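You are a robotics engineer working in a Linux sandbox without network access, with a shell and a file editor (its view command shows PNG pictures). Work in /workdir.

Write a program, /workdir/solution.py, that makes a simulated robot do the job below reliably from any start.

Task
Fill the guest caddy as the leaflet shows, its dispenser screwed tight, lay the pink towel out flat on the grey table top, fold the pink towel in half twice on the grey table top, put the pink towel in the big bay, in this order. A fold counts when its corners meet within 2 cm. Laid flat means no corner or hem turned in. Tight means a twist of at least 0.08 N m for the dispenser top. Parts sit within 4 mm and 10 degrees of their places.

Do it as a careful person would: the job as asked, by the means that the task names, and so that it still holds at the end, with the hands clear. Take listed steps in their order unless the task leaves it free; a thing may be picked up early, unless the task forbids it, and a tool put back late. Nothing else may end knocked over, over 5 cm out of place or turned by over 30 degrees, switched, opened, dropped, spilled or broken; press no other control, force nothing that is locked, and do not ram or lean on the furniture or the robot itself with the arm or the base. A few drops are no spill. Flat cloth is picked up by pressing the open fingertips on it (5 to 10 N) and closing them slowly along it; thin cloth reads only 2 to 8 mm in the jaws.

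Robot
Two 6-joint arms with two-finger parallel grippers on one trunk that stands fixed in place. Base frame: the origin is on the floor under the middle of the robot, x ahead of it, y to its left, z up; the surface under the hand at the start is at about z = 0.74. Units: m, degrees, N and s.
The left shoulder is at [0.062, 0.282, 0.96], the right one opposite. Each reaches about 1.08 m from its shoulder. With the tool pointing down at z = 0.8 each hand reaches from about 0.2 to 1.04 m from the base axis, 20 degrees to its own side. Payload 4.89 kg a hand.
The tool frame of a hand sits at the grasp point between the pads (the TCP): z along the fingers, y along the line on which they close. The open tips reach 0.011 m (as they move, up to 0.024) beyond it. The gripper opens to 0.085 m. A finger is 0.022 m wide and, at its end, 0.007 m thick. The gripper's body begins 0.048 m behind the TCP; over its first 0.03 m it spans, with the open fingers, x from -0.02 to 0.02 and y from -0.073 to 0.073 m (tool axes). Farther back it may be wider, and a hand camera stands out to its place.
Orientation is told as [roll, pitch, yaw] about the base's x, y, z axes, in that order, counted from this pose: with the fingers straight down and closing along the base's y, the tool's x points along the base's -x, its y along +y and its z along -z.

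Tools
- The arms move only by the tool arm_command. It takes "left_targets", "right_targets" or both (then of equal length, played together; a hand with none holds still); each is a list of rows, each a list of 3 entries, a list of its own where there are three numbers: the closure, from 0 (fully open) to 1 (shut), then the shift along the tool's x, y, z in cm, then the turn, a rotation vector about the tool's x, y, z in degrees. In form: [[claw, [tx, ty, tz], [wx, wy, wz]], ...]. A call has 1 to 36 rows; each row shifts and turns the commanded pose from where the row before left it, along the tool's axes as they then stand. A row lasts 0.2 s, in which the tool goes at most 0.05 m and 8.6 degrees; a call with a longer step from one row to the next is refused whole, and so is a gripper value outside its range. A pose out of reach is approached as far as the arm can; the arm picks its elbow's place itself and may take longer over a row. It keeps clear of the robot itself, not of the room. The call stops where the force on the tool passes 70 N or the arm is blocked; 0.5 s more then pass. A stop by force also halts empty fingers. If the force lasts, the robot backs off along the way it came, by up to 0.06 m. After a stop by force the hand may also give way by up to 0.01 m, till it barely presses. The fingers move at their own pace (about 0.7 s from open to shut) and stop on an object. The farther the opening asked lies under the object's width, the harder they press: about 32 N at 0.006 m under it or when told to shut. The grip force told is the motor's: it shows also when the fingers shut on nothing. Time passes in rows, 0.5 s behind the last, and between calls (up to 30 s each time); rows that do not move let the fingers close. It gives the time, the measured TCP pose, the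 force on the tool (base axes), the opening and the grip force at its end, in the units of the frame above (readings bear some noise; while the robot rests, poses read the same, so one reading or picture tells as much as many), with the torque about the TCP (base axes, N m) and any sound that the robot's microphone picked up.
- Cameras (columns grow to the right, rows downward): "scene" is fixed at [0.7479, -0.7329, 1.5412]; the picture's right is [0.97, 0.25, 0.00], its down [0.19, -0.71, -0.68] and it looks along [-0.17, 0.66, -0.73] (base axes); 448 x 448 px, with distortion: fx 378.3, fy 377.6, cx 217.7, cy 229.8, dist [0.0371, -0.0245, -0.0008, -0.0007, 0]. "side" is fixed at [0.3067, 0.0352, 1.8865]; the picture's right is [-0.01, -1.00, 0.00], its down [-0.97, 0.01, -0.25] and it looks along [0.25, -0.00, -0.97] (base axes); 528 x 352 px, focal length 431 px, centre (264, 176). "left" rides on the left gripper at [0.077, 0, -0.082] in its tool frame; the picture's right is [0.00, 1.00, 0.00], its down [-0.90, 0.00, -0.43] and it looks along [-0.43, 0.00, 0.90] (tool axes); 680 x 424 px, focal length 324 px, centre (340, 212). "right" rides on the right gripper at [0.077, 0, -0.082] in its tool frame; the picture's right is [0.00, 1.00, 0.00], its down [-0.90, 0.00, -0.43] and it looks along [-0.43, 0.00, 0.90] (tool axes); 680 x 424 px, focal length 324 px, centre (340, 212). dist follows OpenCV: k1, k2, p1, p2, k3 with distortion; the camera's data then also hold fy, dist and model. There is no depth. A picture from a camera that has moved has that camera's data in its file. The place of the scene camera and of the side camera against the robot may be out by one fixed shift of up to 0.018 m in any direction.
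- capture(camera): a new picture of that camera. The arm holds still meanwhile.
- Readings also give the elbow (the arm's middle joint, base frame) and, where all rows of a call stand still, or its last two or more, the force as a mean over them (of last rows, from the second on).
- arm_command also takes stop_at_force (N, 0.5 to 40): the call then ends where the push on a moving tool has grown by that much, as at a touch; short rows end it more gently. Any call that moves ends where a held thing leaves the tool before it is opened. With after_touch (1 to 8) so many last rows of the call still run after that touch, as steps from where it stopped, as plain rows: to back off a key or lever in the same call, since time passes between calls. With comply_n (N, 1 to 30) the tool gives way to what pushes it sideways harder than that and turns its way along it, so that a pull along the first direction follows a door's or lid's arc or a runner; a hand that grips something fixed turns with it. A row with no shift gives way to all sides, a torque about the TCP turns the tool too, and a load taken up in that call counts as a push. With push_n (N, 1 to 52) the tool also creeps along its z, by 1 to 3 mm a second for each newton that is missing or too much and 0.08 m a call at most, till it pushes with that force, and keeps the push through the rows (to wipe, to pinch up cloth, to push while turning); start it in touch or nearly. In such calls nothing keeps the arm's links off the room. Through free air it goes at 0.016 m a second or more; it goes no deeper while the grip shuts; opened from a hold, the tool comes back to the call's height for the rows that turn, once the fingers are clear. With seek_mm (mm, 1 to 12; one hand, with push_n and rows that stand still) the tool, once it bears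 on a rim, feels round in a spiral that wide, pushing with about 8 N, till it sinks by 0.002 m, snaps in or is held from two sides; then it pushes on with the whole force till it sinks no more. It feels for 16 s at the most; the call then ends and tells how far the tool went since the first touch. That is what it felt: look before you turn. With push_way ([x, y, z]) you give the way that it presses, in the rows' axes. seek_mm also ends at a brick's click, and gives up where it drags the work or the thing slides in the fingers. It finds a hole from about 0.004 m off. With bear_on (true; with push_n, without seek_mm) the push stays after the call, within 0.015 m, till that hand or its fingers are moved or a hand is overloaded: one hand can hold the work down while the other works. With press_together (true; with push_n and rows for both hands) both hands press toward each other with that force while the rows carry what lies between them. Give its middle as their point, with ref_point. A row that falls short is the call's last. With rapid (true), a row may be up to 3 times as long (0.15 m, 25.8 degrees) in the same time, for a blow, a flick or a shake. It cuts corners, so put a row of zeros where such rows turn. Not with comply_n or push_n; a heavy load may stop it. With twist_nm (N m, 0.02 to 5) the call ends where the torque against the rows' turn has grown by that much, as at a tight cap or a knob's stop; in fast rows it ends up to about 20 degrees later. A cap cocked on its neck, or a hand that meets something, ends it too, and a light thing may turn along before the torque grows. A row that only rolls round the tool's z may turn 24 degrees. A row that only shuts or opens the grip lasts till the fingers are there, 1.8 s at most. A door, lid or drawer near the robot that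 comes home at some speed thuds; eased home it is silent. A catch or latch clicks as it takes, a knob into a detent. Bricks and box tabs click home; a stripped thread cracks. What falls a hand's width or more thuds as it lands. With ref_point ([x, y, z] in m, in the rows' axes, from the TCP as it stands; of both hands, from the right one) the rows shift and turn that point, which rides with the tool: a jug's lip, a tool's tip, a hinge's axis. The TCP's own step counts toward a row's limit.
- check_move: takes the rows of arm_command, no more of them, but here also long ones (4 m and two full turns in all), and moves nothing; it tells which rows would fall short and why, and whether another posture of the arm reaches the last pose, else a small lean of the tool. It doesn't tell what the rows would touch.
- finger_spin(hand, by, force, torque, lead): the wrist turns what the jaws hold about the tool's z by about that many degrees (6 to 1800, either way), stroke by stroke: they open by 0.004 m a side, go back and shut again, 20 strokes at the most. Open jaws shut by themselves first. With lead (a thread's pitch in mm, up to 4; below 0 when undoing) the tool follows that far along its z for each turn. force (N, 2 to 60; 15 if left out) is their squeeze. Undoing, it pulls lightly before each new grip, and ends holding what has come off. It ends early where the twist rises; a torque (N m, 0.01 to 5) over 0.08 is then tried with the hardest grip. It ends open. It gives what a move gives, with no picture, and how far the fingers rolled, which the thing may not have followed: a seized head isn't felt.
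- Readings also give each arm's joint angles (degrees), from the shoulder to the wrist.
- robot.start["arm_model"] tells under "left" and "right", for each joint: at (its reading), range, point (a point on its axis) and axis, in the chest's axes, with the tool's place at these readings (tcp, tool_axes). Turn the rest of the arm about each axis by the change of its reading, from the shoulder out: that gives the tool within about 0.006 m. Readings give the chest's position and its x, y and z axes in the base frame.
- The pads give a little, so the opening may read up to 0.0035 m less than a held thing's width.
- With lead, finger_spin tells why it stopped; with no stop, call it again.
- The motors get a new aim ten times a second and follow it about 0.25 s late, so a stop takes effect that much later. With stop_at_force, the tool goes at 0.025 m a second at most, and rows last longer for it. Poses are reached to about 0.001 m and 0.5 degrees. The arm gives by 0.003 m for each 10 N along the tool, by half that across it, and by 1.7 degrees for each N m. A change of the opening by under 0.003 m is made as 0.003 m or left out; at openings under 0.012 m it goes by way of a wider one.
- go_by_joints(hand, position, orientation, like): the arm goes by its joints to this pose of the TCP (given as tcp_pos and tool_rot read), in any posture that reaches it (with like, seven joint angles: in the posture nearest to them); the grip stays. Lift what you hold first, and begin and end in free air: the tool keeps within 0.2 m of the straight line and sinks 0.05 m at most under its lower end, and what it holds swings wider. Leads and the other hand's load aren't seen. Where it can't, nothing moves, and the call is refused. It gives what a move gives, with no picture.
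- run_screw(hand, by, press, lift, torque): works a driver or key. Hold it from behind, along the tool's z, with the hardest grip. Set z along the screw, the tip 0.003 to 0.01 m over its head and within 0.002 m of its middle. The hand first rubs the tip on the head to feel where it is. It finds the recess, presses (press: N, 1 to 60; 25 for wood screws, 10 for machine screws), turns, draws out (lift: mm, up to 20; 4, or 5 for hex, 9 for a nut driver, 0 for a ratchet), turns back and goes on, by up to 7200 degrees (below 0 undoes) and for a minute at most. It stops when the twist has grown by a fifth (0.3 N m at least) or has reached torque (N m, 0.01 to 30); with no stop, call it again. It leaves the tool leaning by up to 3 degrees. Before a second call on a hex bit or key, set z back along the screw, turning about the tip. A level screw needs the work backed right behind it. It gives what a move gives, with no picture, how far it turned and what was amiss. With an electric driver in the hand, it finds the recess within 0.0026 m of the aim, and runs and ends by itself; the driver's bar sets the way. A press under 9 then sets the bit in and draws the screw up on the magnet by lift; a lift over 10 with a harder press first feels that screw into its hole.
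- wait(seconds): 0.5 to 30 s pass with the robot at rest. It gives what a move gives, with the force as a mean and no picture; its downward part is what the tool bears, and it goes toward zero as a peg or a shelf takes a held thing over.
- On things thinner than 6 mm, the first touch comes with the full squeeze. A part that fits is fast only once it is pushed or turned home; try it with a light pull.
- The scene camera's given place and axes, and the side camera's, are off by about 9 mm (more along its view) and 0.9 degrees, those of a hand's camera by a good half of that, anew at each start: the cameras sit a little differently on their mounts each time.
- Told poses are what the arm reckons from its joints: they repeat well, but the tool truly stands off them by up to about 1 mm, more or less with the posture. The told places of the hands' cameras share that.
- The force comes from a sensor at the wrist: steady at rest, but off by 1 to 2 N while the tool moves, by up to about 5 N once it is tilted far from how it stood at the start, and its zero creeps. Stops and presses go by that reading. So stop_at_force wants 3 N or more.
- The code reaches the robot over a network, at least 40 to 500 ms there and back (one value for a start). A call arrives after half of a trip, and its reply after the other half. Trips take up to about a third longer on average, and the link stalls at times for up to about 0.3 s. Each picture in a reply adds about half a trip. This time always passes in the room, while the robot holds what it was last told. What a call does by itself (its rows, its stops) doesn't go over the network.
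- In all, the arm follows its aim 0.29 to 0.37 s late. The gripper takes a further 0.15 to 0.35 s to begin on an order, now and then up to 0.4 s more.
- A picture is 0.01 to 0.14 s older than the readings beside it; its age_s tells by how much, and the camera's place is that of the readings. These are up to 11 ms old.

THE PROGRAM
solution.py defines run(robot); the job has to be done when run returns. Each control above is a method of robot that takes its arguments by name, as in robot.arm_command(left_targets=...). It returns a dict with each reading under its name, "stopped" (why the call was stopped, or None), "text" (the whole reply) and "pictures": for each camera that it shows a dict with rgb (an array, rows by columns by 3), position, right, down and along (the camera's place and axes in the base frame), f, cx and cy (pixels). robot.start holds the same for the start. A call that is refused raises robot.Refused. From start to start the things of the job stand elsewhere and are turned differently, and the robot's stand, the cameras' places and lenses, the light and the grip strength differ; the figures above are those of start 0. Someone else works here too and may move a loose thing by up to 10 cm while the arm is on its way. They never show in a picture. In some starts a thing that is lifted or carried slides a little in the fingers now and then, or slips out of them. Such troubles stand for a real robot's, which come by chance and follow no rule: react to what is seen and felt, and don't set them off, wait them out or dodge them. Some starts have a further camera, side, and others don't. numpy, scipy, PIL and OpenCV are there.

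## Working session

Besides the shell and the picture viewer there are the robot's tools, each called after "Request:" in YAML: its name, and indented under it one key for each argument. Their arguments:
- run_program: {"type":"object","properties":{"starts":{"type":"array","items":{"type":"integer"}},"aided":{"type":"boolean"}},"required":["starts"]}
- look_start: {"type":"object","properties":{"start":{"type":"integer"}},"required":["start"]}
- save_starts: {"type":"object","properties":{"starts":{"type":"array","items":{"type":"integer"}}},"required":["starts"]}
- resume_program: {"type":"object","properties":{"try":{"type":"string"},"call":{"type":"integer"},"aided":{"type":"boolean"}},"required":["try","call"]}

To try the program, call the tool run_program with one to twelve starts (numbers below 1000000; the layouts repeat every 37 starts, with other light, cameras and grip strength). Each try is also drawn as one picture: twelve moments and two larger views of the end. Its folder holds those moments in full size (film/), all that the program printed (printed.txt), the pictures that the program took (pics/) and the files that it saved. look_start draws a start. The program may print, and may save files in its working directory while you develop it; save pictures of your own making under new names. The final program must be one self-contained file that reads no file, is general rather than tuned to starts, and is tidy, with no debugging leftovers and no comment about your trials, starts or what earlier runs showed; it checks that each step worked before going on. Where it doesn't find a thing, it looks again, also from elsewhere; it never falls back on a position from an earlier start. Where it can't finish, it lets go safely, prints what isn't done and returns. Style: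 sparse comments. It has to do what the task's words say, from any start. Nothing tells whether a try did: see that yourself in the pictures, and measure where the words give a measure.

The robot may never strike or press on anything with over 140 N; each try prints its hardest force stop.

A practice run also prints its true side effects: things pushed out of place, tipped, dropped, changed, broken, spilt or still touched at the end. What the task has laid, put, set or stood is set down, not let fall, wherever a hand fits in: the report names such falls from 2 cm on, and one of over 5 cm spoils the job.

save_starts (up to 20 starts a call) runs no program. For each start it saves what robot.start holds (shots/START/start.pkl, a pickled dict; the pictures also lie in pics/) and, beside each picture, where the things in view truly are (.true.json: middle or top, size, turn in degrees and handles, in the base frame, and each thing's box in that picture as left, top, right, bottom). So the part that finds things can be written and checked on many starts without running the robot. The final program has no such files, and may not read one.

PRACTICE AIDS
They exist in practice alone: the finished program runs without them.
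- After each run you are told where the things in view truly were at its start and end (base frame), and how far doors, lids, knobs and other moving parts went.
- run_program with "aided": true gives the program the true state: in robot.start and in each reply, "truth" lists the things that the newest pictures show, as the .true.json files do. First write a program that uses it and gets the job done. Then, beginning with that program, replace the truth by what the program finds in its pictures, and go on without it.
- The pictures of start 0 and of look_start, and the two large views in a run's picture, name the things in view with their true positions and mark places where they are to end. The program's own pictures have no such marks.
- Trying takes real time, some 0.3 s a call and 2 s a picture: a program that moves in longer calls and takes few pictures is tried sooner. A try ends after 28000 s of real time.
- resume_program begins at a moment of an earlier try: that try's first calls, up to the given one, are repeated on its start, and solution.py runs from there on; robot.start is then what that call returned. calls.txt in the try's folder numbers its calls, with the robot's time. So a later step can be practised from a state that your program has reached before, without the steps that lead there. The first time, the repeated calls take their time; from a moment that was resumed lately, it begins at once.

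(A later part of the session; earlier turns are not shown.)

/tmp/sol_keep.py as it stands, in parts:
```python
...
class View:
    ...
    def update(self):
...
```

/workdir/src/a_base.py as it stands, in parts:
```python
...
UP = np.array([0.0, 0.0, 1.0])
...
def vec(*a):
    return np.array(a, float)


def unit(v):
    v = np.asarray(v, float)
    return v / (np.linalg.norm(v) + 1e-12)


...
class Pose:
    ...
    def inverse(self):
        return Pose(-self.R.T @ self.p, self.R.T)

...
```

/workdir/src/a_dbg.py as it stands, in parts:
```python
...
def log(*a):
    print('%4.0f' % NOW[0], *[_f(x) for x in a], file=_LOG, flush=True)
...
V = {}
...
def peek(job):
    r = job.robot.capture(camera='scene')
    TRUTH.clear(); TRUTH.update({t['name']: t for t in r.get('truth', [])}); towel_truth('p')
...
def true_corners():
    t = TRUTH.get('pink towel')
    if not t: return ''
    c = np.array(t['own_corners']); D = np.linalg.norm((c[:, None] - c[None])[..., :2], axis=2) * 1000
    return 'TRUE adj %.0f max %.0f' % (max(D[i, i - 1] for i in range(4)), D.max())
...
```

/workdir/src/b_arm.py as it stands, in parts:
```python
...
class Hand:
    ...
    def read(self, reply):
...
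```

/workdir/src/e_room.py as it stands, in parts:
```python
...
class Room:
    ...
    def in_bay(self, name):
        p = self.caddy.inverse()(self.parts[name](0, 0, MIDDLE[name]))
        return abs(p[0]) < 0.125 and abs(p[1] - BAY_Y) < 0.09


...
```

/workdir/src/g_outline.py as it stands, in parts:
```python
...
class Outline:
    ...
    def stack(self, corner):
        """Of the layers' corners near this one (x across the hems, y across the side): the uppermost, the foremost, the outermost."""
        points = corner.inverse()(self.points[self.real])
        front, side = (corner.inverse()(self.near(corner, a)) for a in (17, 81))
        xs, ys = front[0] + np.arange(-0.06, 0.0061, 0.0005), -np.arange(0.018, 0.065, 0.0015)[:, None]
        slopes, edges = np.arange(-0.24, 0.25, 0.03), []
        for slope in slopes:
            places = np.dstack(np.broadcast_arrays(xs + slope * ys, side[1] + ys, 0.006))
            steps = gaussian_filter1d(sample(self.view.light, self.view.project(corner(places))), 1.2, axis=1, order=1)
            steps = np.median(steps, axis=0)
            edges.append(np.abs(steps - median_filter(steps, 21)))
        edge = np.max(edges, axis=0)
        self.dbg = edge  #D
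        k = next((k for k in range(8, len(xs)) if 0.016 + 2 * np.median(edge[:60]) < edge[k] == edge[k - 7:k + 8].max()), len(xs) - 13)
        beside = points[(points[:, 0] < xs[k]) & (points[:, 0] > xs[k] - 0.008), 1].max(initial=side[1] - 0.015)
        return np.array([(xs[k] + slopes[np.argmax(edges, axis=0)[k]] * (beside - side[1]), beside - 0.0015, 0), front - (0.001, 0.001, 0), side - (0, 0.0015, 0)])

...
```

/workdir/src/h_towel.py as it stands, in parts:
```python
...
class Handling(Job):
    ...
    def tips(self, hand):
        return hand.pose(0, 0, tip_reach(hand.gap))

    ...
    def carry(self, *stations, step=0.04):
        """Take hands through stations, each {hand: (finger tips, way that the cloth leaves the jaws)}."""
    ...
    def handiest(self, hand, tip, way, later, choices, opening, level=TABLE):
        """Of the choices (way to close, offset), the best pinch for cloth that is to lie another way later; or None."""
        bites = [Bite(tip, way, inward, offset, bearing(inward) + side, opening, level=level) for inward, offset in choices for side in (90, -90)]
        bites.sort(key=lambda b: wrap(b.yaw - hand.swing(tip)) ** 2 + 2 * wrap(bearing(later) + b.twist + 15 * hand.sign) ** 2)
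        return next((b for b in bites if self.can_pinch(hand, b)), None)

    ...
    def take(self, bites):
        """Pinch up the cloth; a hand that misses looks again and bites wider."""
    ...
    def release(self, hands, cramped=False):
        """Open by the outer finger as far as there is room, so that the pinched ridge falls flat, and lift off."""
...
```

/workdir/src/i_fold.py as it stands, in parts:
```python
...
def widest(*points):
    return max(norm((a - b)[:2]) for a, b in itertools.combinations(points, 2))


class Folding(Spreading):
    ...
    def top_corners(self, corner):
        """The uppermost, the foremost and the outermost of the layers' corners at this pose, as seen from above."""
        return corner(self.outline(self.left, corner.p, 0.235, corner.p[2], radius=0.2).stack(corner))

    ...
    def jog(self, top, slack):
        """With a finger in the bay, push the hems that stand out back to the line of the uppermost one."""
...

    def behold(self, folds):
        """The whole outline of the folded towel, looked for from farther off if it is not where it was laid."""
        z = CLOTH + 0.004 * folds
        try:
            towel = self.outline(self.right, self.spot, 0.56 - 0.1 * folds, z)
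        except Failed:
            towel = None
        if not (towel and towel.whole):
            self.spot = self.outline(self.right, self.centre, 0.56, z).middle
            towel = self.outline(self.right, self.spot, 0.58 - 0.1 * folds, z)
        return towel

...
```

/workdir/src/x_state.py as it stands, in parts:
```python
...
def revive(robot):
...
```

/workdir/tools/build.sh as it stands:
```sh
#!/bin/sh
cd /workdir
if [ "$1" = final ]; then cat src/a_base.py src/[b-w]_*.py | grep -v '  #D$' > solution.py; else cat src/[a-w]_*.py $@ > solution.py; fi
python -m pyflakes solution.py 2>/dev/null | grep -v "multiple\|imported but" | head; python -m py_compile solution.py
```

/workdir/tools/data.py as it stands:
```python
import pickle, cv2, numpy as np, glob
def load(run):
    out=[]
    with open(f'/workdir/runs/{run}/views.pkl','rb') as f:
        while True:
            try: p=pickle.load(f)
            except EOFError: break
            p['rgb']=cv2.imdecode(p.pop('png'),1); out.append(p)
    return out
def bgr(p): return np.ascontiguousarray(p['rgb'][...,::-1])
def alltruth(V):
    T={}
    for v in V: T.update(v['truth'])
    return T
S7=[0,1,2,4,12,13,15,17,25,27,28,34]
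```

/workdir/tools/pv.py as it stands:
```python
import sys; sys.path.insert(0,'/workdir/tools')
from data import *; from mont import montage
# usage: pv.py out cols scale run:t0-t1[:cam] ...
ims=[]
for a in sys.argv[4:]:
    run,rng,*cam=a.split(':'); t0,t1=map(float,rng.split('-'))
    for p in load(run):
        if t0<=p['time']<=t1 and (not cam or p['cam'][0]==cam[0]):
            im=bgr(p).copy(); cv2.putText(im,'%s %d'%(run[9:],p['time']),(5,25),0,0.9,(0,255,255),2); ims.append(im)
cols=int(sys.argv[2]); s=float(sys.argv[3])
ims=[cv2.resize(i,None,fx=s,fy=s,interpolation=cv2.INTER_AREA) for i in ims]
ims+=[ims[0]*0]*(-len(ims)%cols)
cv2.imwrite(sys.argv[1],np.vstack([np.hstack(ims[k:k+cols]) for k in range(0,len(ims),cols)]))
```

```bash
cd /workdir; python - <<'E'
import re
s=open('src/g_outline.py').read()
s=s.replace("np.arange(-0.06, 0.0061, 0.0005)","np.arange(-0.09, 0.0061, 0.0005)")
s=s.replace("next((k for k in range(8, len(xs)) if 0.016 + 2 * np.median(edge[:60])","next((k for k in range(50, len(xs)) if 0.016 + 2 * np.median(edge[:60])")
open('src/g_outline.py','w').write(s)
E
cd tools; python t6.py 024 025 026 027 028 031 2>&1 | cut -c1-75 | awk '{print}' | tail -34
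```

```text
start90 15 tab el 14 Terr [-3. 15.] est 35 true 34 max 46 edge med 0.0031 [
start90 17 tab el 17 Terr [26. 16.] est 62 true 35 max 46 edge med 0.0029 [
start0 58 tab el 16 Terr [1. 1.] est 21 true 22 max 22 edge med 0.0024 ['0.
start0 61 tab el 15 Terr [-1.  1.] est 33 true 17 max 32 edge med 0.0021 ['
start0 64 tab el 16 Terr [-0.  1.] est 23 true 21 max 21 edge med 0.0023 ['
start0 66 bay el 16 Terr [-4.  2.] est 29 true 23 max 23 edge med 0.0038 ['
start0 67 bay el 10 Terr [-2.  1.] est 29 true 23 max 23 edge med 0.0033 ['
start0 68 bay el 20 Terr [-1.  0.] est 33 true 23 max 23 edge med 0.0035 ['
start14 57 tab el 17 Terr [ 1. -0.] est 18 true 17 max 25 edge med 0.0032 [
start14 60 tab el 18 Terr [-0.  0.] est 18 true 17 max 17 edge med 0.0032 [
start14 62 bay el 21 Terr [-1.  2.] est 16 true 11 max 18 edge med 0.0043 [
start14 63 bay el 8 Terr [6. 0.] est 20 true 11 max 18 edge med 0.0046 ['0.
start14 64 bay el 22 Terr [-1.  1.] est 15 true 11 max 18 edge med 0.0034 [
start15 60 tab el 16 Terr [-1.  1.] est 21 true 22 max 28 edge med 0.0028 [
start15 63 tab el 17 Terr [-1.  0.] est 19 true 19 max 19 edge med 0.0026 [
start15 66 tab el 16 Terr [-1. -1.] est 25 true 29 max 29 edge med 0.0033 [
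start15 68 bay el 17 Terr [-1. -1.] est 33 true 27 max 33 edge med 0.0046 [
start15 69 bay el 8 Terr [-0.  0.] est 27 true 27 max 33 edge med 0.0042 ['
start15 70 bay el 20 Terr [ 1. -0.] est 33 true 27 max 33 edge med 0.0039 [
start17 71 tab el 17 Terr [1. 1.] est 18 true 20 max 21 edge med 0.0032 ['0
start17 73 bay el 19 Terr [1. 2.] est 19 true 19 max 19 edge med 0.0045 ['0
start17 74 bay el 9 Terr [0. 2.] est 21 true 19 max 19 edge med 0.0042 ['0.
start17 75 bay el 21 Terr [-1.  2.] est 21 true 19 max 19 edge med 0.0033 [
start21 56 tab el 17 Terr [ 0. -1.] est 18 true 18 max 18 edge med 0.0031 [
start21 59 tab el 17 Terr [-0. -1.] est 17 true 16 max 16 edge med 0.0030 [
start21 61 bay el 20 Terr [3. 0.] est 9 true 3 max 15 edge med 0.0034 ['0.0
start21 62 bay el 9 Terr [ 1. -1.] est 1 true 3 max 15 edge med 0.0038 ['0.
start21 63 bay el 22 Terr [ 6. -2.] est 8 true 3 max 15 edge med 0.0034 ['0
start5 58 tab el 16 Terr [-1.  0.] est 35 true 34 max 34 edge med 0.0031 ['
start70 1 bay el 5 Terr [-5.  0.] est 53 true 51 max 51 edge med 0.0026 ['0
start70 3 bay el 5 Terr [-5.  1.] est 54 true 51 max 51 edge med 0.0030 ['0
start70 5 bay el 5 Terr [-6.  1.] est 55 true 51 max 51 edge med 0.0031 ['0
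0.0035554749575332505 0.005735758861973992
```

```bash
cd /workdir; cat > src/x_res.py <<'E'

def run(robot):
    job = revive(robot)
    V.update(top=5, peel=0.036, short=0.004, sq=-25, sqo=0.065, sto=0.065, bay=-40, limit=1e9)
    job.room.parts.clear()
    for k in range(4):
        corner, slack = job.in_bay()
        top, front, side = job.top_corners(corner)
        log('APART bay', k, widest(top, front, side) * 1000, (corner.inverse()([top, front, side])[:, :2] * 1000).round(), slack, true_corners())
        if k < 3: job.jog(top, slack)
E
tools/build.sh src/x_state.py src/x_res.py
```

```text
(no output)
```

Request:
resume_program:
  try: "026_start70"
  call: 124
  aided: true

```text
start 70: the program ran to its end; ended at 342 s after 32 calls; force stops 0; side effects: none; picture: runs/032_start70/film.png
truly, at the start (base frame, m): square dispenser bottle middle [0.522, -0.487, 0.794], turned 77.0 degrees; round guest jar middle [0.616, -0.445, 0.779], turned 93.0 degrees; wooden jar lid middle [0.616, -0.355, 0.763], turned 93.0 degrees; oblong soap holder middle [0.793, -0.347, 0.757], turned 65.0 degrees; yellow guest soap middle [0.698, -0.464, 0.764], turned -96.0 degrees; dispenser top middle [0.43, -0.325, 0.762], turned -155.0 degrees; pink towel middle [0.618, -0.184, 0.759], its own corners [[0.652, -0.306, 0.745], [0.736, -0.185, 0.743], [0.746, -0.079, 0.744], [0.601, -0.272, 0.794]], 32% lying open; grey table top top [0.795, -0.05, 0.74], turned -90.0 degrees; big bay top [0.595, 0.186, 0.746], turned -90.0 degrees; guest caddy middle [0.595, 0.23, 0.755], turned -90.0 degrees; guest set board middle [0.608, -0.401, 0.782], turned -87.0 degrees; caddy leaflet middle [0.907, -0.043, 0.873], turned -77.0 degrees
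truly, at the end (base frame, m): square dispenser bottle middle [0.514, -0.51, 0.794], turned 73.0 degrees; round guest jar middle [0.61, -0.474, 0.779], turned 90.0 degrees; wooden jar lid middle [0.615, -0.385, 0.763], turned 90.0 degrees; oblong soap holder middle [0.79, -0.377, 0.757], turned 75.0 degrees; yellow guest soap middle [0.691, -0.496, 0.764], turned -98.0 degrees; dispenser top middle [0.444, -0.33, 0.753], turned -32.0 degrees; pink towel middle [0.593, 0.228, 0.759], its own corners [[0.689, 0.167, 0.758], [0.688, 0.169, 0.752], [0.677, 0.155, 0.749], [0.7, 0.184, 0.766]], 25% lying open; grey table top top [0.795, -0.05, 0.74], turned -90.0 degrees; big bay top [0.596, 0.219, 0.746], turned -90.0 degrees; guest caddy middle [0.596, 0.263, 0.755], turned -90.0 degrees; caddy leaflet middle [0.907, -0.043, 0.873], turned -77.0 degrees; guest set board middle [0.605, -0.43, 0.782], turned -90.0 degrees; blue t-shirt middle [0.783, -0.656, 0.772], its own corners (two of the hem, then the upper outer ends) [[0.704, -0.66, 0.741], [0.776, -0.652, 0.741], [0.832, -0.754, 0.741], [0.728, -0.579, 0.741]], the middle of its top edge [0.867, -0.679, 0.745], 21% lying open
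```

```bash
cd /workdir; grep -v " O \|stowed\|pic" runs/032_start70/log.txt | cut -c1-200; python tools/pv.py v/a.png 2 1 032_start70:296-345
```

```text
 296   T [[0.688,0.166,0.761],[0.686,0.167,0.755],[0.674,0.135,0.749],[0.697,0.18,0.767]] 0.260 0.785 sides [0.006,0.035,0.054,0.018]
 299   T [[0.688,0.166,0.761],[0.686,0.167,0.755],[0.674,0.135,0.749],[0.697,0.18,0.767]] 0.260 0.785 sides [0.006,0.035,0.054,0.018]
 299 APART bay 0 55.407 [[-48.0,37.0],[1.0,12.0],[-45.0,37.0]] 0.019 TRUE adj 51 max 51
 304 jog l off [ 0.6 -0.2  1.7] yaw 0 F [-1.0,-0.4,2.7] gap 50.4 stopped in row 8 (left hand): the force on the tool changed by as much as was asked; the commanded pose now lies on the row's line, as 
 307 jog l off [ 0.5 36.2  1.9] yaw 0 F [-0.9,-1.5,1.2] gap 50.0 
 307   Tp [[0.686,0.176,0.767],[0.686,0.18,0.757],[0.674,0.163,0.748],[0.697,0.19,0.784]] 0.240 0.787 sides [0.011,0.023,0.051,0.025]
 311   T [[0.688,0.168,0.76],[0.687,0.172,0.754],[0.674,0.154,0.75],[0.699,0.183,0.766]] 0.250 0.784 sides [0.007,0.023,0.041,0.02]
 313   T [[0.688,0.168,0.76],[0.687,0.172,0.754],[0.674,0.154,0.75],[0.699,0.183,0.766]] 0.250 0.784 sides [0.007,0.023,0.041,0.02]
 313 APART bay 1 38.352 [[-12.0,12.0],[26.0,4.0],[16.0,9.0]] 0.017 TRUE adj 38 max 38
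 318 jog l off [ 0.9 -0.1 -0.6] yaw 0 F [-0.6,0.3,0.1] gap 50.0 
 321 jog l off [ 0.3 36.6 -0.3] yaw 0 F [-0.6,-0.7,-0.1] gap 50.0 
 321   Tp [[0.685,0.177,0.763],[0.685,0.183,0.754],[0.67,0.179,0.75],[0.698,0.189,0.783]] 0.230 0.786 sides [0.011,0.016,0.044,0.027]
 325   T [[0.689,0.168,0.758],[0.688,0.171,0.752],[0.676,0.156,0.749],[0.7,0.184,0.765]] 0.250 0.784 sides [0.007,0.019,0.04,0.021]
 327   T [[0.689,0.168,0.758],[0.688,0.171,0.752],[0.676,0.156,0.749],[0.7,0.184,0.765]] 0.250 0.784 sides [0.007,0.019,0.04,0.021]
 327 APART bay 2 41.316 [[-13.0,13.0],[27.0,-0.0],[16.0,11.0]] 0.017 TRUE adj 37 max 37
 332 jog l off [-0.1 -0.9 -1. ] yaw 0 F [-0.8,-0.1,-0.1] gap 50.0 
 335 jog l off [-0.3 35.6 -0.6] yaw 0 F [-1.0,-0.3,0.2] gap 50.0 
 335   Tp [[0.686,0.179,0.762],[0.685,0.183,0.755],[0.673,0.179,0.749],[0.697,0.19,0.786]] 0.240 0.787 sides [0.008,0.014,0.045,0.029]
 339   T [[0.689,0.167,0.758],[0.688,0.169,0.752],[0.677,0.155,0.749],[0.7,0.184,0.766]] 0.250 0.784 sides [0.006,0.018,0.041,0.022]
 341   T [[0.689,0.167,0.758],[0.688,0.169,0.752],[0.677,0.155,0.749],[0.7,0.184,0.766]] 0.250 0.784 sides [0.006,0.018,0.041,0.022]
 341 APART bay 3 38.544 [[-14.0,14.0],[16.0,-9.0],[-14.0,14.0]] 0.017 TRUE adj 37 max 37
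```

View /workdir/v/a.png

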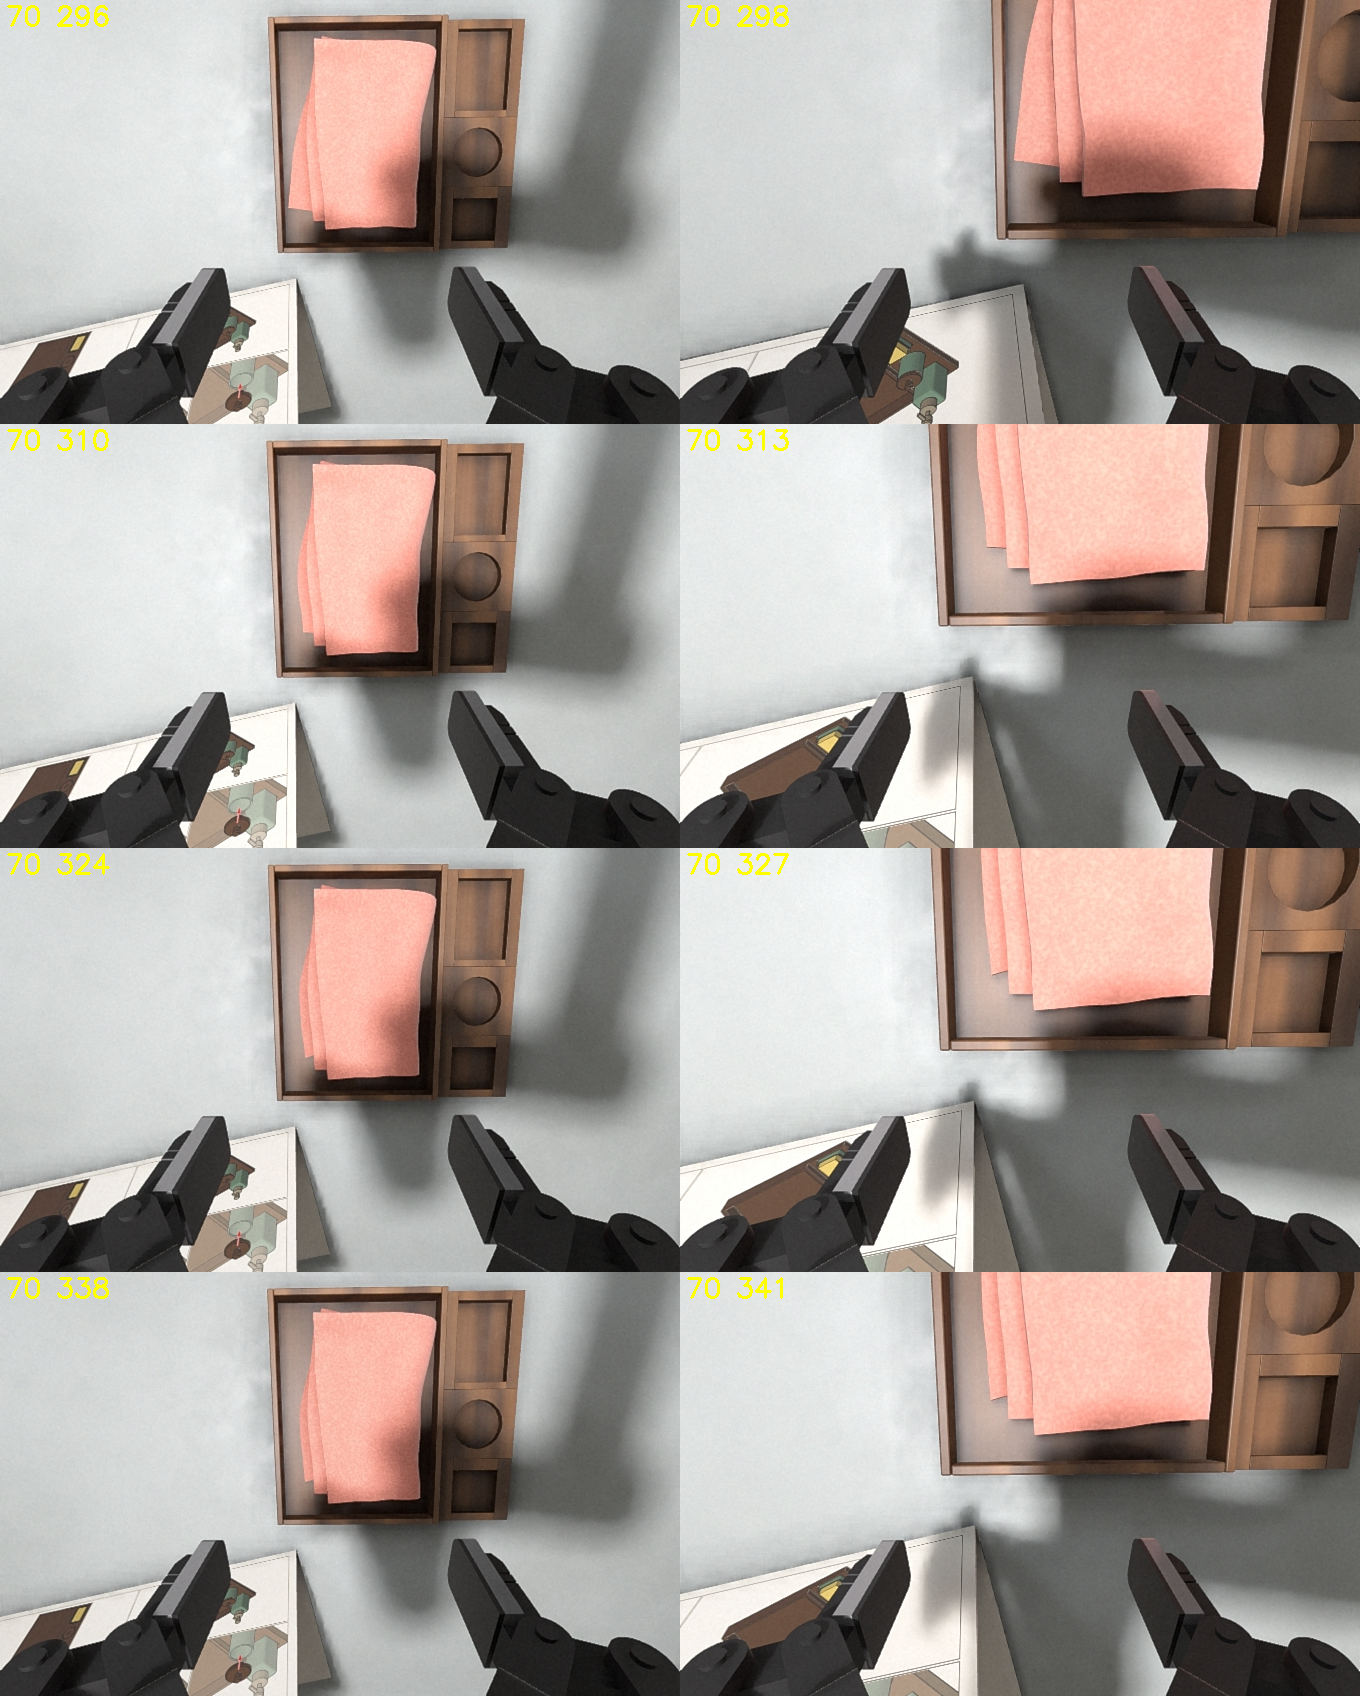

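```bash
cd /workdir; cat src/b_arm.py | sed -n 1,185p
```

```text
FELL_SHORT = 'it fell short'


def tip_reach(gap):
    """How far the finger tips stand beyond the TCP at an opening."""
    return float(np.interp(gap, [0, 0.021, 0.0425, 0.059, 0.072, 0.0852], [0.0244, 0.0246, 0.0227, 0.0193, 0.016, 0.0114]))


def claw_for(gap):
    return float(np.clip(1 - gap / 0.0852, 0, 1))


def distance(a, b):
    """The free distance between two sets of balls."""
    return (np.linalg.norm(a[:, None, :3] - b[:, :3], axis=2) - a[:, 3:] - b[:, 3]).min()


class Hand:
    """Latest readings and the kinematics of one arm."""

    def __init__(self, side, start):
        self.side = side
        self.sign = 1 if side == 'left' else -1
        self.claw, self.held, self.bite, self.table_y = 0.0, None, None, 0.0
        self.mount = {'fix': Pose([0, 0, 0]), 'known': False}
        model = start['arm_model'][side]
        chest, axes = vec(*start['chest position']), np.array(start['chest axes']).T
        used = [k for k, a in enumerate(model['axis']) if norm(a) > 0.5]
        self.used = used
        self.q0 = np.array(model['at'])[used]
        self.limits = np.array(model['range'])[used]
        self.points = np.array(model['point'])[used] @ axes.T + chest
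        self.axes = np.array([unit(axes @ model['axis'][k]) for k in used])
        self.read(start)
        self.p0, self.R0 = self.p, self.R

    def read(self, reply):
        s = self.side
        roll, pitch, yaw = reply[s + '_tool_rot']
        self.p, self.R = vec(*reply[s + '_tcp_pos']), tool(yaw, pitch, roll)
        self.force = vec(*reply.get(s + '_mean force', reply[s + '_ft_force']))
        self.torque = vec(*reply[s + '_torque'])
        self.gap = reply[s + '_finger_gap']
        self.q = np.array(reply[s + '_joint angles'])[self.used]

    @property
    def pose(self):
        return Pose(self.p, self.R)

    def chain(self, q):
        R, t = np.eye(3), np.zeros(3)
        points, axes = [], []
        for a, c, dq in zip(self.axes, self.points, q - self.q0):
            points.append(R @ c + t)
            axes.append(R @ a)
            J = rot(a * dq)
            R, t = R @ J, R @ (c - J @ c) + t
        return R @ self.p0 + t, R @ self.R0, np.array(points), np.array(axes)

    def swing(self, p):
        return bearing(p - self.points[0]) - bearing(self.p0 - self.points[0])

    @functools.lru_cache(64)
    def solve(self, pose):
        """The joint angles and the joints' places for a pose, or None."""
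        q = self.q0.copy()
        swing = self.swing(pose(0, 0, -0.24))
        q[0] += swing * self.axes[0, 2]
        q[5] = wrap(q[5] + (yaw_of(pose.R) - yaw_of(self.R0) - swing) * self.axes[5, 2])
        for _ in range(14):
            p, R, points, axes = self.chain(q)
            e = np.hstack([pose.p - p, 0.3 * np.radians(rotvec(pose.R @ R.T))])
            if norm(e) < 1e-3:
                return q, points
            J = np.hstack([np.cross(axes, p - points), 0.3 * axes]).T
            dq = np.degrees(J.T @ np.linalg.solve(J @ J.T + 1e-4 * np.eye(6), e))
            q += dq * min(1, 25 / (np.abs(dq).max() + 1e-9))
        return None

    def reaches(self, pose):
        """Whether the arm takes this pose with ease, its wrist clear of the trunk, the table and what may stand at its ends."""
        solved = self.solve(pose)
        if not solved or pose.p[0] < 0.22:
            return False
        q, points = solved
        return bool((q > self.limits[:, 0] + 6).all() and (q < self.limits[:, 1] - 6).all() and q[2] > 20
                    and abs(q[4] - 90) < 68 and points[3, 2] > TABLE + 0.09 and norm((points[5] - points[0])[:2]) > 0.225
                    and np.abs(points[3:, 1] - self.table_y).max() < 0.66)

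    def balls(self, pose):
        """Balls (x, y, z, radius) that cover the hand, the wrist and the forearm at a pose."""
        balls = [(*pose(p), r) for *p, r in ((0, 0, -0.24, 0.06), (0, 0, -0.16, 0.05), (0, -0.035, -0.075, 0.04), (0, 0.035, -0.075, 0.04),
                                             (0.075, 0, -0.087, 0.035), (0, 0, -0.01, 0.035))]
        solved = self.solve(pose)
        if solved:
            elbow, first, second = solved[1][2:5]
            balls += [(*p, 0.06) for p in (second, first, 0.75 * first + 0.25 * elbow, 0.5 * (first + elbow))]
        return np.array(balls)

    def eased(self, p, R, axis=None):
        """These tool axes, leaned as little as the arm needs to reach p."""
        if axis is None:
            axis = unit(np.cross(UP, p - self.points[0]))
        for lean in (0, 12, -12, 24, -24, 36, -36, 48, -48):
            if self.reaches(Pose(p, rot(axis * lean) @ R)):
                return rot(axis * lean) @ R
        raise Failed('a pose is out of reach')

    def sweep(self, start, goal, shares):
        """Poses between two others, turning the way round that the wrist allows."""
        yaws = [wrap(yaw_of(q.R) - self.swing(q.p)) + self.swing(q.p) for q in (start, goal)]
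        ends = [rz(-y) @ q.R for y, q in zip(yaws, (start, goal))]
        spin = rotvec(ends[1] @ ends[0].T)
        return [Pose(start.p + t * (goal.p - start.p), rz(yaws[0] + t * (yaws[1] - yaws[0])) @ rot(t * spin) @ ends[0]) for t in shares]


class Body:
    """Both arms: turns lists of way points (position, axes, claw) into rows."""

    def __init__(self, robot):
        self.robot = robot
        self.left, self.right = Hand('left', robot.start), Hand('right', robot.start)
        self.reply = robot.start

    def call(self, name, **args):
        try:
            self.reply = getattr(self.robot, name)(**args)
        except self.robot.Refused as refusal:
            raise Failed(f'the robot refused ({refusal})') from None
        self.left.read(self.reply)
        self.right.read(self.reply)
        return self.reply

    def apart(self, poses):
        """The free distance between the arms; a hand without a pose stands where it is."""
        return distance(*(h.balls(poses.get(h, h.pose)) for h in (self.left, self.right)))

    def rows(self, paths, step, turn):
        state = {h: (h.p, h.R, h.claw) for h in paths}
        rows = {h: [] for h in paths}
        for k in range(len(next(iter(paths.values())))):
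            legs, n = {}, 1
            for h, path in paths.items():
                p, R, claw = state[h]
                goal = tuple(path[k]) + (None,) * (3 - len(path[k]))
                state[h] = tuple(old if new is None else new for old, new in zip(state[h], goal))
                legs[h] = (state[h][0] - p, R, rotvec(R.T @ state[h][1]))
                n = max(n, math.ceil(norm(legs[h][0]) / step), math.ceil(norm(legs[h][2]) / turn))
            for h, (shift, R, spin) in legs.items():
                for _ in range(n):
                    rows[h].append([float(state[h][2]), (R.T @ shift * 100 / n).tolist(), (spin / n).tolist()])
                    R = R @ rot(spin / n)
        return rows

    def play(self, paths, step=0.048, turn=8.4, **options):
        """Run way points for one or both hands; returns why it stopped, or None."""
        rows = self.rows(paths, step, turn)
        poses = {h: h.pose for h in paths}
        least = min(0.015, self.apart(poses) - 0.005)
        for k, row in enumerate(zip(*rows.values())):
            poses = {h: q @ Pose(vec(*r[1]) / 100, rot(r[2])) for (h, q), r in zip(poses.items(), row)}
            if (len(rows[next(iter(rows))]) - k) % 2 and self.apart(poses) < least:
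                raise Failed('the arms would meet')
        for k in range(0, len(next(iter(rows.values()))), 36):
            part = {h.side + '_targets': r[k:k + 36] for h, r in rows.items()}
            reply = self.call('arm_command', **part, **options)
            for h, r in rows.items():
                h.claw = r[k:k + 36][-1][0]
            if reply['stopped']:
                return reply['stopped']
        if not options and any(norm(h.p - q.p) > 0.03 for h, q in poses.items()):
            log('SHORT', [(h.p - q.p).round(3) for h, q in poses.items()], reply['text'][:900])  #D
            return FELL_SHORT
        return None

    def go(self, hand, *path, **options):
        return self.play({hand: path}, **options)

    def roll(self, hand, by, rate, **options):
        """Turn the wrist clockwise, by at most this rate in a row; returns why it stopped, or None."""
        n = math.ceil(abs(by) / rate)
        rows = [[hand.claw, [0, 0, 0], [0, 0, by / n]]] * n
        return self.call('arm_command', **{hand.side + '_targets': rows}, **options)['stopped']
```

```bash
cd /workdir; cat src/e_room.py src/f_job.py
```

```text
@functools.lru_cache(64)
def gripper_cloud(gap):
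    """Points on the outside of a gripper with its camera and wrist, in tool axes."""
    tip, y = tip_reach(gap), gap / 2
    heights = vec(0, 6, 13, 21, 29, 37, 44, 51, 60) / 1000
    outer = y + np.interp(heights, [0, 0.018, 0.037, 0.048], [0.0075, 0.011, 0.02, 0.033])
    points = [(x * (1 + 6 * h), s * b, tip - h) for h, o in zip(heights, outer) for b in (y, (y + o) / 2, o)
              for x in (-0.011, 0, 0.011) for s in (-1, 1)]
    points += [(x, b, -0.048) for x in (-0.02, 0, 0.02) for b in np.linspace(-y - 0.03, y + 0.03, 9)]
    points += [(x, b, z) for x in (-0.02, 0.02) for b in (-0.07, 0.07) for z in (-0.062, -0.08)]
    points += [(x, b, z) for x in (0.055, 0.08, 0.105) for b in (-0.025, 0, 0.025) for z in (-0.068, -0.105)]
    return np.vstack([points] + [ring(r, z, n=14) for r, z in ((0.04, -0.078), (0.045, -0.12), (0.05, -0.17), (0.06, -0.24))])


def throat(gap):
    """Points where the links of the fingers come inward, in tool axes."""
    return np.array([(x, s * (gap / 2 - 0.004), tip_reach(gap) - h) for x in (-0.011, 0, 0.011) for s in (-1, 1) for h in (0.041, 0.05)])


class Room:
    """What is known to stand on the table."""

    def __init__(self):
        self.caddy = self.board = self.leaflet = None
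        self.parts = {}
        self.cells = lattice((0.1, -1.0), (1.1, 0.6), 0.005)
        self.cloth = np.zeros(self.cells.shape[:2], np.float32)

    def map_cloth(self, views):
        self.cloth[:] = 0
        for colour, top in (('pink', 0.04), ('blue', 0.11)):
            mask = np.uint8(colour_map(views, colour, self.cells, TABLE + 0.012) > 0.45)
            inside = cv2.distanceTransform(mask, cv2.DIST_L2, 3) * 0.005
            self.cloth = np.maximum(self.cloth, np.minimum(top, inside * (0.4 + 8 * top)))

    def solids(self, skip=None):
        fixed = [(WALLS, self.caddy), (BOARD, self.board), (POST, self.board), (EASEL, self.leaflet)]
        return [s for s in fixed if s[1]] + [(SHAPES[n], p) for n, p in self.parts.items() if n != skip]

    def near(self, name, p):
        """The things close to p that may hide the part there."""
        return [(s, q) for s, q in self.solids(name) if s not in (EASEL, BOARD) and s.distance(q.inverse()(p[None])) < 0.029]

    def clearance(self, points, skip=None):
        """The least distance of the points from anything; cloth counts as soft."""
        heap = sample(self.cloth, ((points[:, :2] - self.cells[0, 0]) / 0.005)[:, ::-1])
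        soft = np.where(heap > 0.003, 0.006 + 0.25 * (points[:, 2] - TABLE - heap), 1)
        soft = np.maximum(soft, points[:, 2] - TABLE - heap)
        return min(points[:, 2].min() - TABLE, soft.min(), self.leeway(points, skip))

    def leeway(self, points, skip=None):
        """The least distance of the points from the solid things on the table."""
        return min([0.03] + [shape.distance(pose.inverse()(points)) for shape, pose in self.solids(skip)])

    def goal(self, name):
        """Where a part belongs."""
        if name in WELL_X:
            return self.caddy @ Pose([WELL_X[name], WELL_Y, FLOOR])
        under, height = SEATS[name]
        return Pose(at(self.parts[under].p, TABLE + FLOOR + height), rz(self.parts[under].yaw) if name == 'soap' else np.eye(3))

    def in_bay(self, name):
        p = self.caddy.inverse()(self.parts[name](0, 0, MIDDLE[name]))
        return abs(p[0]) < 0.125 and abs(p[1] - BAY_Y) < 0.09


SEATS = {'pump': ('bottle', 0.085), 'lid': ('jar', 0.0526), 'soap': ('holder', 0.0045)}
SAME_AFTER = {'bottle': 90, 'pump': 45, 'jar': 30, 'lid': 30, 'holder': 180, 'soap': 180}
# Where the jaws may close: middle, bearings of the closing line, width, how far the tips may pass the middle, cost.
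ROUND, SQUARE, ACROSS, ALONG = range(0, 360, 15), range(0, 360, 90), (90, 270), (0, 180)
GRIPS = {
    'bottle': [((0, 0, 0.058), SQUARE, 0.05, (0.016, 0.008), 0), ((0, 0, 0.042), SQUARE, 0.05, (0.013,), 0.1),
               ((0, 0, 0.0865), ROUND, 0.0238, (0.004,), 2)],
    'pump': [((0, 0, 0.0083), ROUND, 0.0318, (0.009, 0.005), 0), ((0, 0, 0.037), ROUND, 0.0192, (0.005,), 2.5)],
    'jar': [((0, 0, 0.04), ROUND, 0.054, (0.012, 0), 0)],
    'lid': [((0, 0, 0.021), ROUND, 0.0146, (0.0045,), 0)],
    'holder': [((x, 0, 0.016), ACROSS, 0.0556, (0.009, 0.0035), 40 * abs(x)) for x in (0, -0.012, 0.012, -0.024, 0.024)]
              + [((0, y, 0.016), ACROSS, 0.003, (0.007,), 3) for y in (-0.0263, 0.0263)],
    'soap': [((x, 0, 0.02), ACROSS, 0.0428, (0.011, 0.004, -0.002), 40 * abs(x)) for x in (0, -0.01, 0.01, -0.02, 0.02)]
            + [((0, 0, 0.02), ALONG, 0.0706, (0.011,), 2)],
}


class Grasp:
    """A hold on a part (the tool in the part's axes), and where the part is to go in it."""

    def __init__(self, hold, width, cost):
        self.hold, self.width, self.cost = hold, width, cost
        self.opening = self.goal = None


def grasps(hand, name, pose):
    back = pose.inverse()
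    for middle, bearings, width, depths, cost in GRIPS[name]:
        for y in (pose.R @ heading(b) for b in bearings):
            if abs(y[2]) > 0.55:
                continue
            for lean in (0, -12, 12, -25, 25, -38, 38, -48, 48):
                z = rot(y * lean) @ unit(y * y[2] - UP)
                R = np.c_[np.cross(y, z), y, z]
                turned = abs(wrap(yaw_of(R) - hand.swing(pose.p) / 2))
                for k, depth in enumerate(depths):
                    hold = back @ Pose(pose(middle) + z * (depth - tip_reach(width)), R)
                    yield Grasp(hold, width, cost + 0.5 * k + 0.025 * angle(z, -UP) + 2 * abs(y[2]) + (turned / 130) ** 2)


def tightness(clearance, enough):
    return 3 * max(0, 1 - clearance / enough) ** 2 + 20 * (clearance < 0.0005)


def plan_grasp(room, hand, other, name, goals, avoid=()):
    """The best hold that takes the part from where it is to one of the goals (pose, cost)."""
    pose, shape = room.parts[name], SHAPES[name]
    best, least = None, 30
    for g in sorted(grasps(hand, name, pose), key=lambda g: g.cost):
        if g.cost + min(extra for _, extra in goals) >= least:
            break
        start = pose @ g.hold
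        options = []
        for goal, extra in goals:
            end = goal @ g.hold
            lean = angle(end.R[:, 2], -UP)
            if lean < 60:
                options.append((extra + 0.015 * lean + abs(wrap(yaw_of(end.R) - yaw_of(start.R))) / 300
                                + (wrap(yaw_of(end.R) - hand.swing(end.p) / 2) / 130) ** 2, goal))
        options.sort(key=lambda o: o[0])
        cost = g.cost + sum(3 * (angle(a.hold.R[:, 1], g.hold.R[:, 1]) % 160 < 20) + 1.5 * (angle(a.hold.R[:, 2], g.hold.R[:, 2]) < 10) for a in avoid)
        if not options or cost + options[0][0] >= least:
            continue
        fits = []
        for spare in (0.016, 0.009):
            opening = min(max(g.width + spare, 0.02), 0.085)
            cloud = gripper_cloud(opening)
            own = shape.distance(g.hold(cloud))
            around = min(room.clearance(start(cloud), name), room.clearance(start(gripper_cloud(g.width)), name))
            fits.append((tightness(around, 0.007) + tightness(own, 0.003) + 60 * (0.016 - spare), opening))
        extra, g.opening = min(fits)
        cost += extra + tightness(shape.distance(g.hold(throat(g.width))) + 0.002, 0.003)
        if cost + options[0][0] >= least or not all(hand.reaches(start + d) for d in (0, 0.1 * UP, -0.07 * start.R[:, 2])):
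            continue
        for extra, goal in options:
            end = goal @ g.hold
            if cost + extra >= least:
                break
            extra += tightness(min(room.clearance(end(gripper_cloud(g.width + w)), name) for w in (0, 0.008)), 0.003)
            apart = norm((end(0, 0, -0.24) - other)[:2]) > 0.24
            if cost + extra < least and apart and hand.reaches(end) and hand.reaches(end + 0.08 * UP):
                best, least, g.goal = g, cost + extra, goal
    if best:
        best.cost = least
    return best


ORDER = ('bottle', 'pump', 'jar', 'lid', 'holder', 'soap')
SURE = {'bottle': 0.42, 'pump': 0.4, 'jar': 0.55, 'lid': 0.42, 'holder': 0.5, 'soap': 0.55}
FLAT = (1e-5, 1e-3, 1e-3)


def aimed(target, R, distance):
    """The tool pose with these axes whose camera looks at the target."""
    return Pose(target - R @ CAMERA(0, 0, distance), R)


class Job:
    """Looking and moving, for all the steps."""

    def __init__(self, robot):
        self.robot, self.body, self.room = robot, Body(robot), Room()
        self.hands = self.left, self.right = self.body.left, self.body.right
        keep_start(robot)  #D

    def look(self, hand):
        reply = self.robot.capture(camera=hand.side)
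        keep(self, hand, reply)  #D
        return View(reply['pictures'][hand.side], hand.mount, hand.pose, hand.gap)

    def other(self, hand):
        return self.left if hand is self.right else self.right

    def rest(self, hand):
        """Where a hand waits while the other one works."""
        y = self.room.caddy.p[1] + (0.22 if hand is self.left else -0.72)
        return Pose([max(self.room.caddy.p[0] - 0.03, 0.45), y, 1.02], tool())

    def route(self, hand, goal, claw=None):
        """Way points up, across and down to a pose, as low as is safe."""
        cloud, skip = gripper_cloud(max(hand.gap, 0.0852 * (1 - (hand.claw if claw is None else claw)))), None
        if hand.held:
            skip, grip = hand.held
            cloud = np.vstack([cloud, grip(SHAPES[skip].points[::2])])
        steps = hand.sweep(hand.pose, goal, np.linspace(0, 1, 13))
        far = norm((goal.p - hand.p)[:2]) > 0.12
        for level in np.arange(min(hand.p[2], goal.p[2]), 1.2, 0.015):
            way = [Pose(at(q.p, max(q.p[2], level)), q.R) for q in steps]
            if all(self.room.clearance(q(cloud), skip) > 0.014 and (not far or q(cloud)[:, 2].min() > TABLE + 0.07) for q in way[1:-1]):
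                break
        return [(q.p, q.R, claw) for q in (way[0], way[4], way[8], way[12], goal)]

    def move(self, hand, goal, claw=None):
        """Take a hand to a pose while the other one makes way, or after it has."""
        other = self.other(hand)
        goals = {other: (self.rest(other), 0.0)} if norm(other.p - self.rest(other).p) > 0.02 else {}
        goals[hand] = (goal, claw)
        try:
            stop = self.body.play({h: self.route(h, *g) for h, g in goals.items()})
        except Failed:
            stop = FELL_SHORT
        if stop == FELL_SHORT:
            stop = [self.body.play({h: self.route(h, *g)}) for h, g in goals.items()][-1]
        if stop:
            raise Failed(f'the arm stopped on its way ({stop})')

    def views(self, hand, target, distance=0.24, yaws=(0,)):
        """Pictures of a place, from those of these sides that the hand can reach."""
        views = []
        for yaw in yaws:
            for pitch, more in ((10, 0), (22, 0), (-8, 0), (25, 0.08), (38, 0.08), (-22, 0.05)):
                pose = aimed(target, tool(yaw, pitch), distance + more)
                if hand.reaches(pose) and self.room.clearance(pose(gripper_cloud(0.085))) > 0.02:
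                    self.move(hand, pose, None if hand.held else 0.0)
                    views.append(self.look(hand))
                    break
        return views

    def survey(self):
        """Find the caddy, the board and the leaflet, and fit each camera's mount on the first two."""
        room, hands = self.room, (self.left, self.right)
        views = {h: [] for h in hands}
        for x in (0.5, 0.62, 0.42):
            self.body.play({h: [(at(h.p, 1.1),), (vec(x, y, 1.14), tool(0, 18), 0.0)] for h, y in zip(hands, (0.25, -0.35))})
            for h in hands:
                views[h].append(self.look(h))
            room.caddy = find_slab(views[self.left], CADDY, (0.15, -0.1), (0.9, 0.6))
            room.board = find_slab(views[self.right], BOARD, (0.15, -0.8), (0.9, -0.05))
            if room.caddy and room.board:
                break
        else:
            raise Failed('the caddy or the board is not to be seen')
        for yaw, ahead in ((65, 0.03), (0, 0.12), (-65, 0.03)):
            R = tool(yaw, 14)
            self.body.play({h: [(q.p, q.R)] for h, q in ((self.left, aimed(room.caddy(ahead, 0, 0) + heading(yaw) * 0.02, R, 0.42)),
                                                         (self.right, aimed(room.board(ahead, 0, 0), R, 0.42)))})
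            for h in hands:
                views[h].append(self.look(h))
        room.caddy, room.board = (fit(shape, pose, views[h], (20, 12, 6, 4, 3, 2, 2), (0.01, 0.01) + FLAT + (3,), mount=h.mount)
                                  for h, shape, pose in zip(hands, (CADDY, BOARD), (room.caddy, room.board)))
        middle = (room.caddy.p + room.board.p)[:2] / 2
        for h in hands:
            h.mount['known'], h.table_y = True, middle[1] + 0.035
            for v in views[h]:
                v.update()
        room.leaflet = find_leaflet([views[h][k] for h in hands for k in (0, -2)], middle + (0.15, -0.1), middle + (0.35, 0.17))
        room.map_cloth(views[self.right] + views[self.left][:1])
        log('survey', room.caddy.p, room.caddy.yaw, support(CADDY, room.caddy, views[self.left]), room.board.p, support(BOARD, room.board, views[self.right]), room.leaflet and room.leaflet.p, [(h.mount['fix'].p * 1000).round(1).tolist() for h in hands])  #D
        return views[self.right]

    def search(self, name, views, around, radius):
        """Find a part anywhere within the radius; returns whether it was found."""
        room, shape = self.room, SHAPES[name]
        cells = lattice(around[:2] - radius, around[:2] + radius, 0.004)
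        heat = cv2.GaussianBlur(colour_map(views, shape.colour, cells, TABLE + (0.05 if name == 'jar' else 0.025)), (0, 0), 2.5 if name == 'pump' else 4)
        places = np.dstack([cells, np.zeros_like(heat)])
        heat[places[..., 0] < min(room.caddy.p[0], room.board.p[0]) - 0.21] = 0
        if room.leaflet:
            behind = room.leaflet.inverse()(places)
            heat[(behind[..., 0] > -0.01) & (np.abs(behind[..., 1]) < 0.22)] = 0
        taken = [p(0, 0, MIDDLE[n]) for n, p in room.parts.items() if n != name and SEATS.get(name, [''])[0] != n]
        for p in taken:
            heat[np.linalg.norm(cells - p[:2], axis=2) < 0.028] = 0
        spots = []
        if name in ('lid', 'pump') and norm((around - room.caddy.p)[:2]) < 0.25:
            heat[(np.abs(room.caddy.inverse()(places)[..., :2]) < 0.16).all(axis=2)] = 0
            spots = [room.caddy(x, y, 0)[:2] for x in np.linspace(-0.096, 0.096, 5) for y in np.linspace(-0.106, 0.102, 5)]
        found = []
        for spot in spots + peaks(heat, cells, 0.045, 0.08, 4 if name == 'soap' else 7):
            near = best_views(views, at(spot, TABLE + 0.02), 3)
            found += [(score, pose, near) for score, pose in guesses(name, spot, near)]
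        fits = [(fit(shape, pose, near, (7, 5, 3, 2), (0.01, 0.01, 0.005, 8, 8, 10)), near)
                for _, pose, near in sorted(found, key=lambda f: -f[0])[:5]]
        if name == 'pump' and spots:
            near = best_views(views, room.goal(name).p, 3)
            fits.append((fit_standing(room.goal(name), near, ()), near))
        best = (SURE[name], None)
        for pose, near in fits:
            score = support(shape, pose, near)
            if score > best[0] and all(norm((pose(0, 0, MIDDLE[name]) - p)[:2]) > 0.025 for p in taken):
                best = (score, pose)
        if best[1]:
            room.parts[name] = best[1]
        log('search', name, best[0], best[1] and err(name, best[1]))  #D
        return best[1] is not None

    def refit(self, name, views, loose=(0.005, 0.005, 0.003, 4, 4, 6), share=0.7):
        """Check a part's known pose against new pictures; returns whether the last one bears it out."""
        room, shape, old = self.room, SHAPES[name], self.room.parts[name]
        others = room.near(name, old(0, 0, MIDDLE[name]))
        if name == 'pump':
            pose = (fit_leaning if old.tilt > 60 else fit_standing)(old, views, others)
        else:
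            pose = fit(shape, old, views, (8, 5, 3, 2), loose, others)
        if room.in_bay(name):
            resting = fit_resting(name, pose, views, TABLE + FLOOR, others)
            pose = resting if support(shape, resting, views, others) + 0.08 > support(shape, pose, views, others) else pose
        score = support(shape, pose, views[-1:], others)
        log('refit', name, len(views), score, err(name, pose))  #D
        if score < share * SURE[name]:
            return False
        room.parts[name] = pose
        return True

    def find_caddy(self, hand):
        """Look for the caddy anew; what is in it has gone along with it."""
        room, old = self.room, self.room.caddy
        views = self.views(hand, old(0, -0.05 * (hand is self.right), 0), 0.42, (0, 50))
        rough = find_slab(views, CADDY, old.p[:2] - 0.36, old.p[:2] + 0.36) if views else None
        if not rough:
            raise Failed('the caddy is not to be seen')
        room.caddy = fit(CADDY, rough, views, (20, 12, 6, 4, 3, 2), (0.01, 0.01) + FLAT + (3,))
        log('find caddy', (room.caddy.p - old.p) * 1000, room.caddy.yaw, support(CADDY, room.caddy, views), err('caddy', room.caddy))  #D
        for name, pose in room.parts.items():
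            if (np.abs(old.inverse()(pose.p)[:2]) < 0.14).all() and not (hand.held and hand.held[0] == name):
                room.parts[name] = room.caddy @ old.inverse() @ pose

    def track_caddy(self, hand, view):
        """Follow small shifts of the caddy; returns False if it had to be looked for."""
        room = self.room
        others = [(SHAPES[n], p) for n, p in room.parts.items() if norm(p.p - room.caddy.p) < 0.25]
        loose = (0.003, 0.003) + FLAT + (1,) if hand is self.left else (0.004, 0.004, 0.003, 0.7, 0.7, 1)
        pose = fit(CADDY, room.caddy, [view], (8, 6, 4, 2), loose, others)
        edges, score = match_edges(CADDY, pose, view, 2, others), support(CADDY, pose, [view], others)
        log('caddy', (pose.p - room.caddy.p)[:2] * 1000, pose.yaw, score, edges and len(edges[0]), err('caddy', pose))  #D
        if edges and len(edges[0]) > 30 and score < 0.38:
            self.find_caddy(hand)
            return False
        if hand is self.left and score > 0.38:
            room.caddy = pose
        return True
```

```bash
cd /workdir; python - <<'E'
s=open('src/i_fold.py').read()
s=s.replace('''    def behold(self, folds):''','''    def tug(self, top, shift):
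        """Pinch the uppermost layer near its corner, at this pose, and draw it along."""
        hand, hems = self.left, -top.R.T[:2]
        a, b = hems[::V['axis']]
        self.take({hand: self.handiest(hand, top.p, unit(hems.sum(axis=0)), unit(hems.sum(axis=0)), [(a, V['tin'] * a + V['tas'] * b)], V['tug'], top.p[2])})
        peek(self)  #D
        p, way = self.tips(hand), self.way(hand)
        self.carry({hand: (p + V['tup'] * UP, way)}, {hand: (p + shift + V['tup'] * UP, way)}, {hand: (p + shift + V['tlow'] * UP, way)}, step=0.008)
        peek(self)  #D
        self.release([hand])

    def behold(self, folds):''')
open('src/i_fold.py','w').write(s)
E
cat > src/x_res.py <<'E'

def run(robot):
    job = revive(robot)
    V.update(top=4, peel=0.036, short=0.004, sq=-25, sqo=0.065, sto=0.065, bay=-40, limit=1e9, tin=0.011, tas=0.02, tug=0.034, tup=0.012, tlow=0.006)
    job.room.parts.clear()
    for k in range(5):
        corner, slack = job.in_bay()
        top, front, side = job.top_corners(corner)
        log('APART bay', k, widest(top, front, side) * 1000, (corner.inverse()([top, front, side])[:, :2] * 1000).round(), slack, true_corners())
        if k == 0: job.jog(top, slack)
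        elif k < 4:
            V['axis'] = (0, 1, -1, 1)[k]
            if k == 3: V.update(tin=0.035, tas=0.025)
            job.tug(Pose(top, corner.R), corner.R @ vec(0.02, -0.008, 0))
E
tools/build.sh src/x_state.py src/x_res.py
```

```text
(no output)
```

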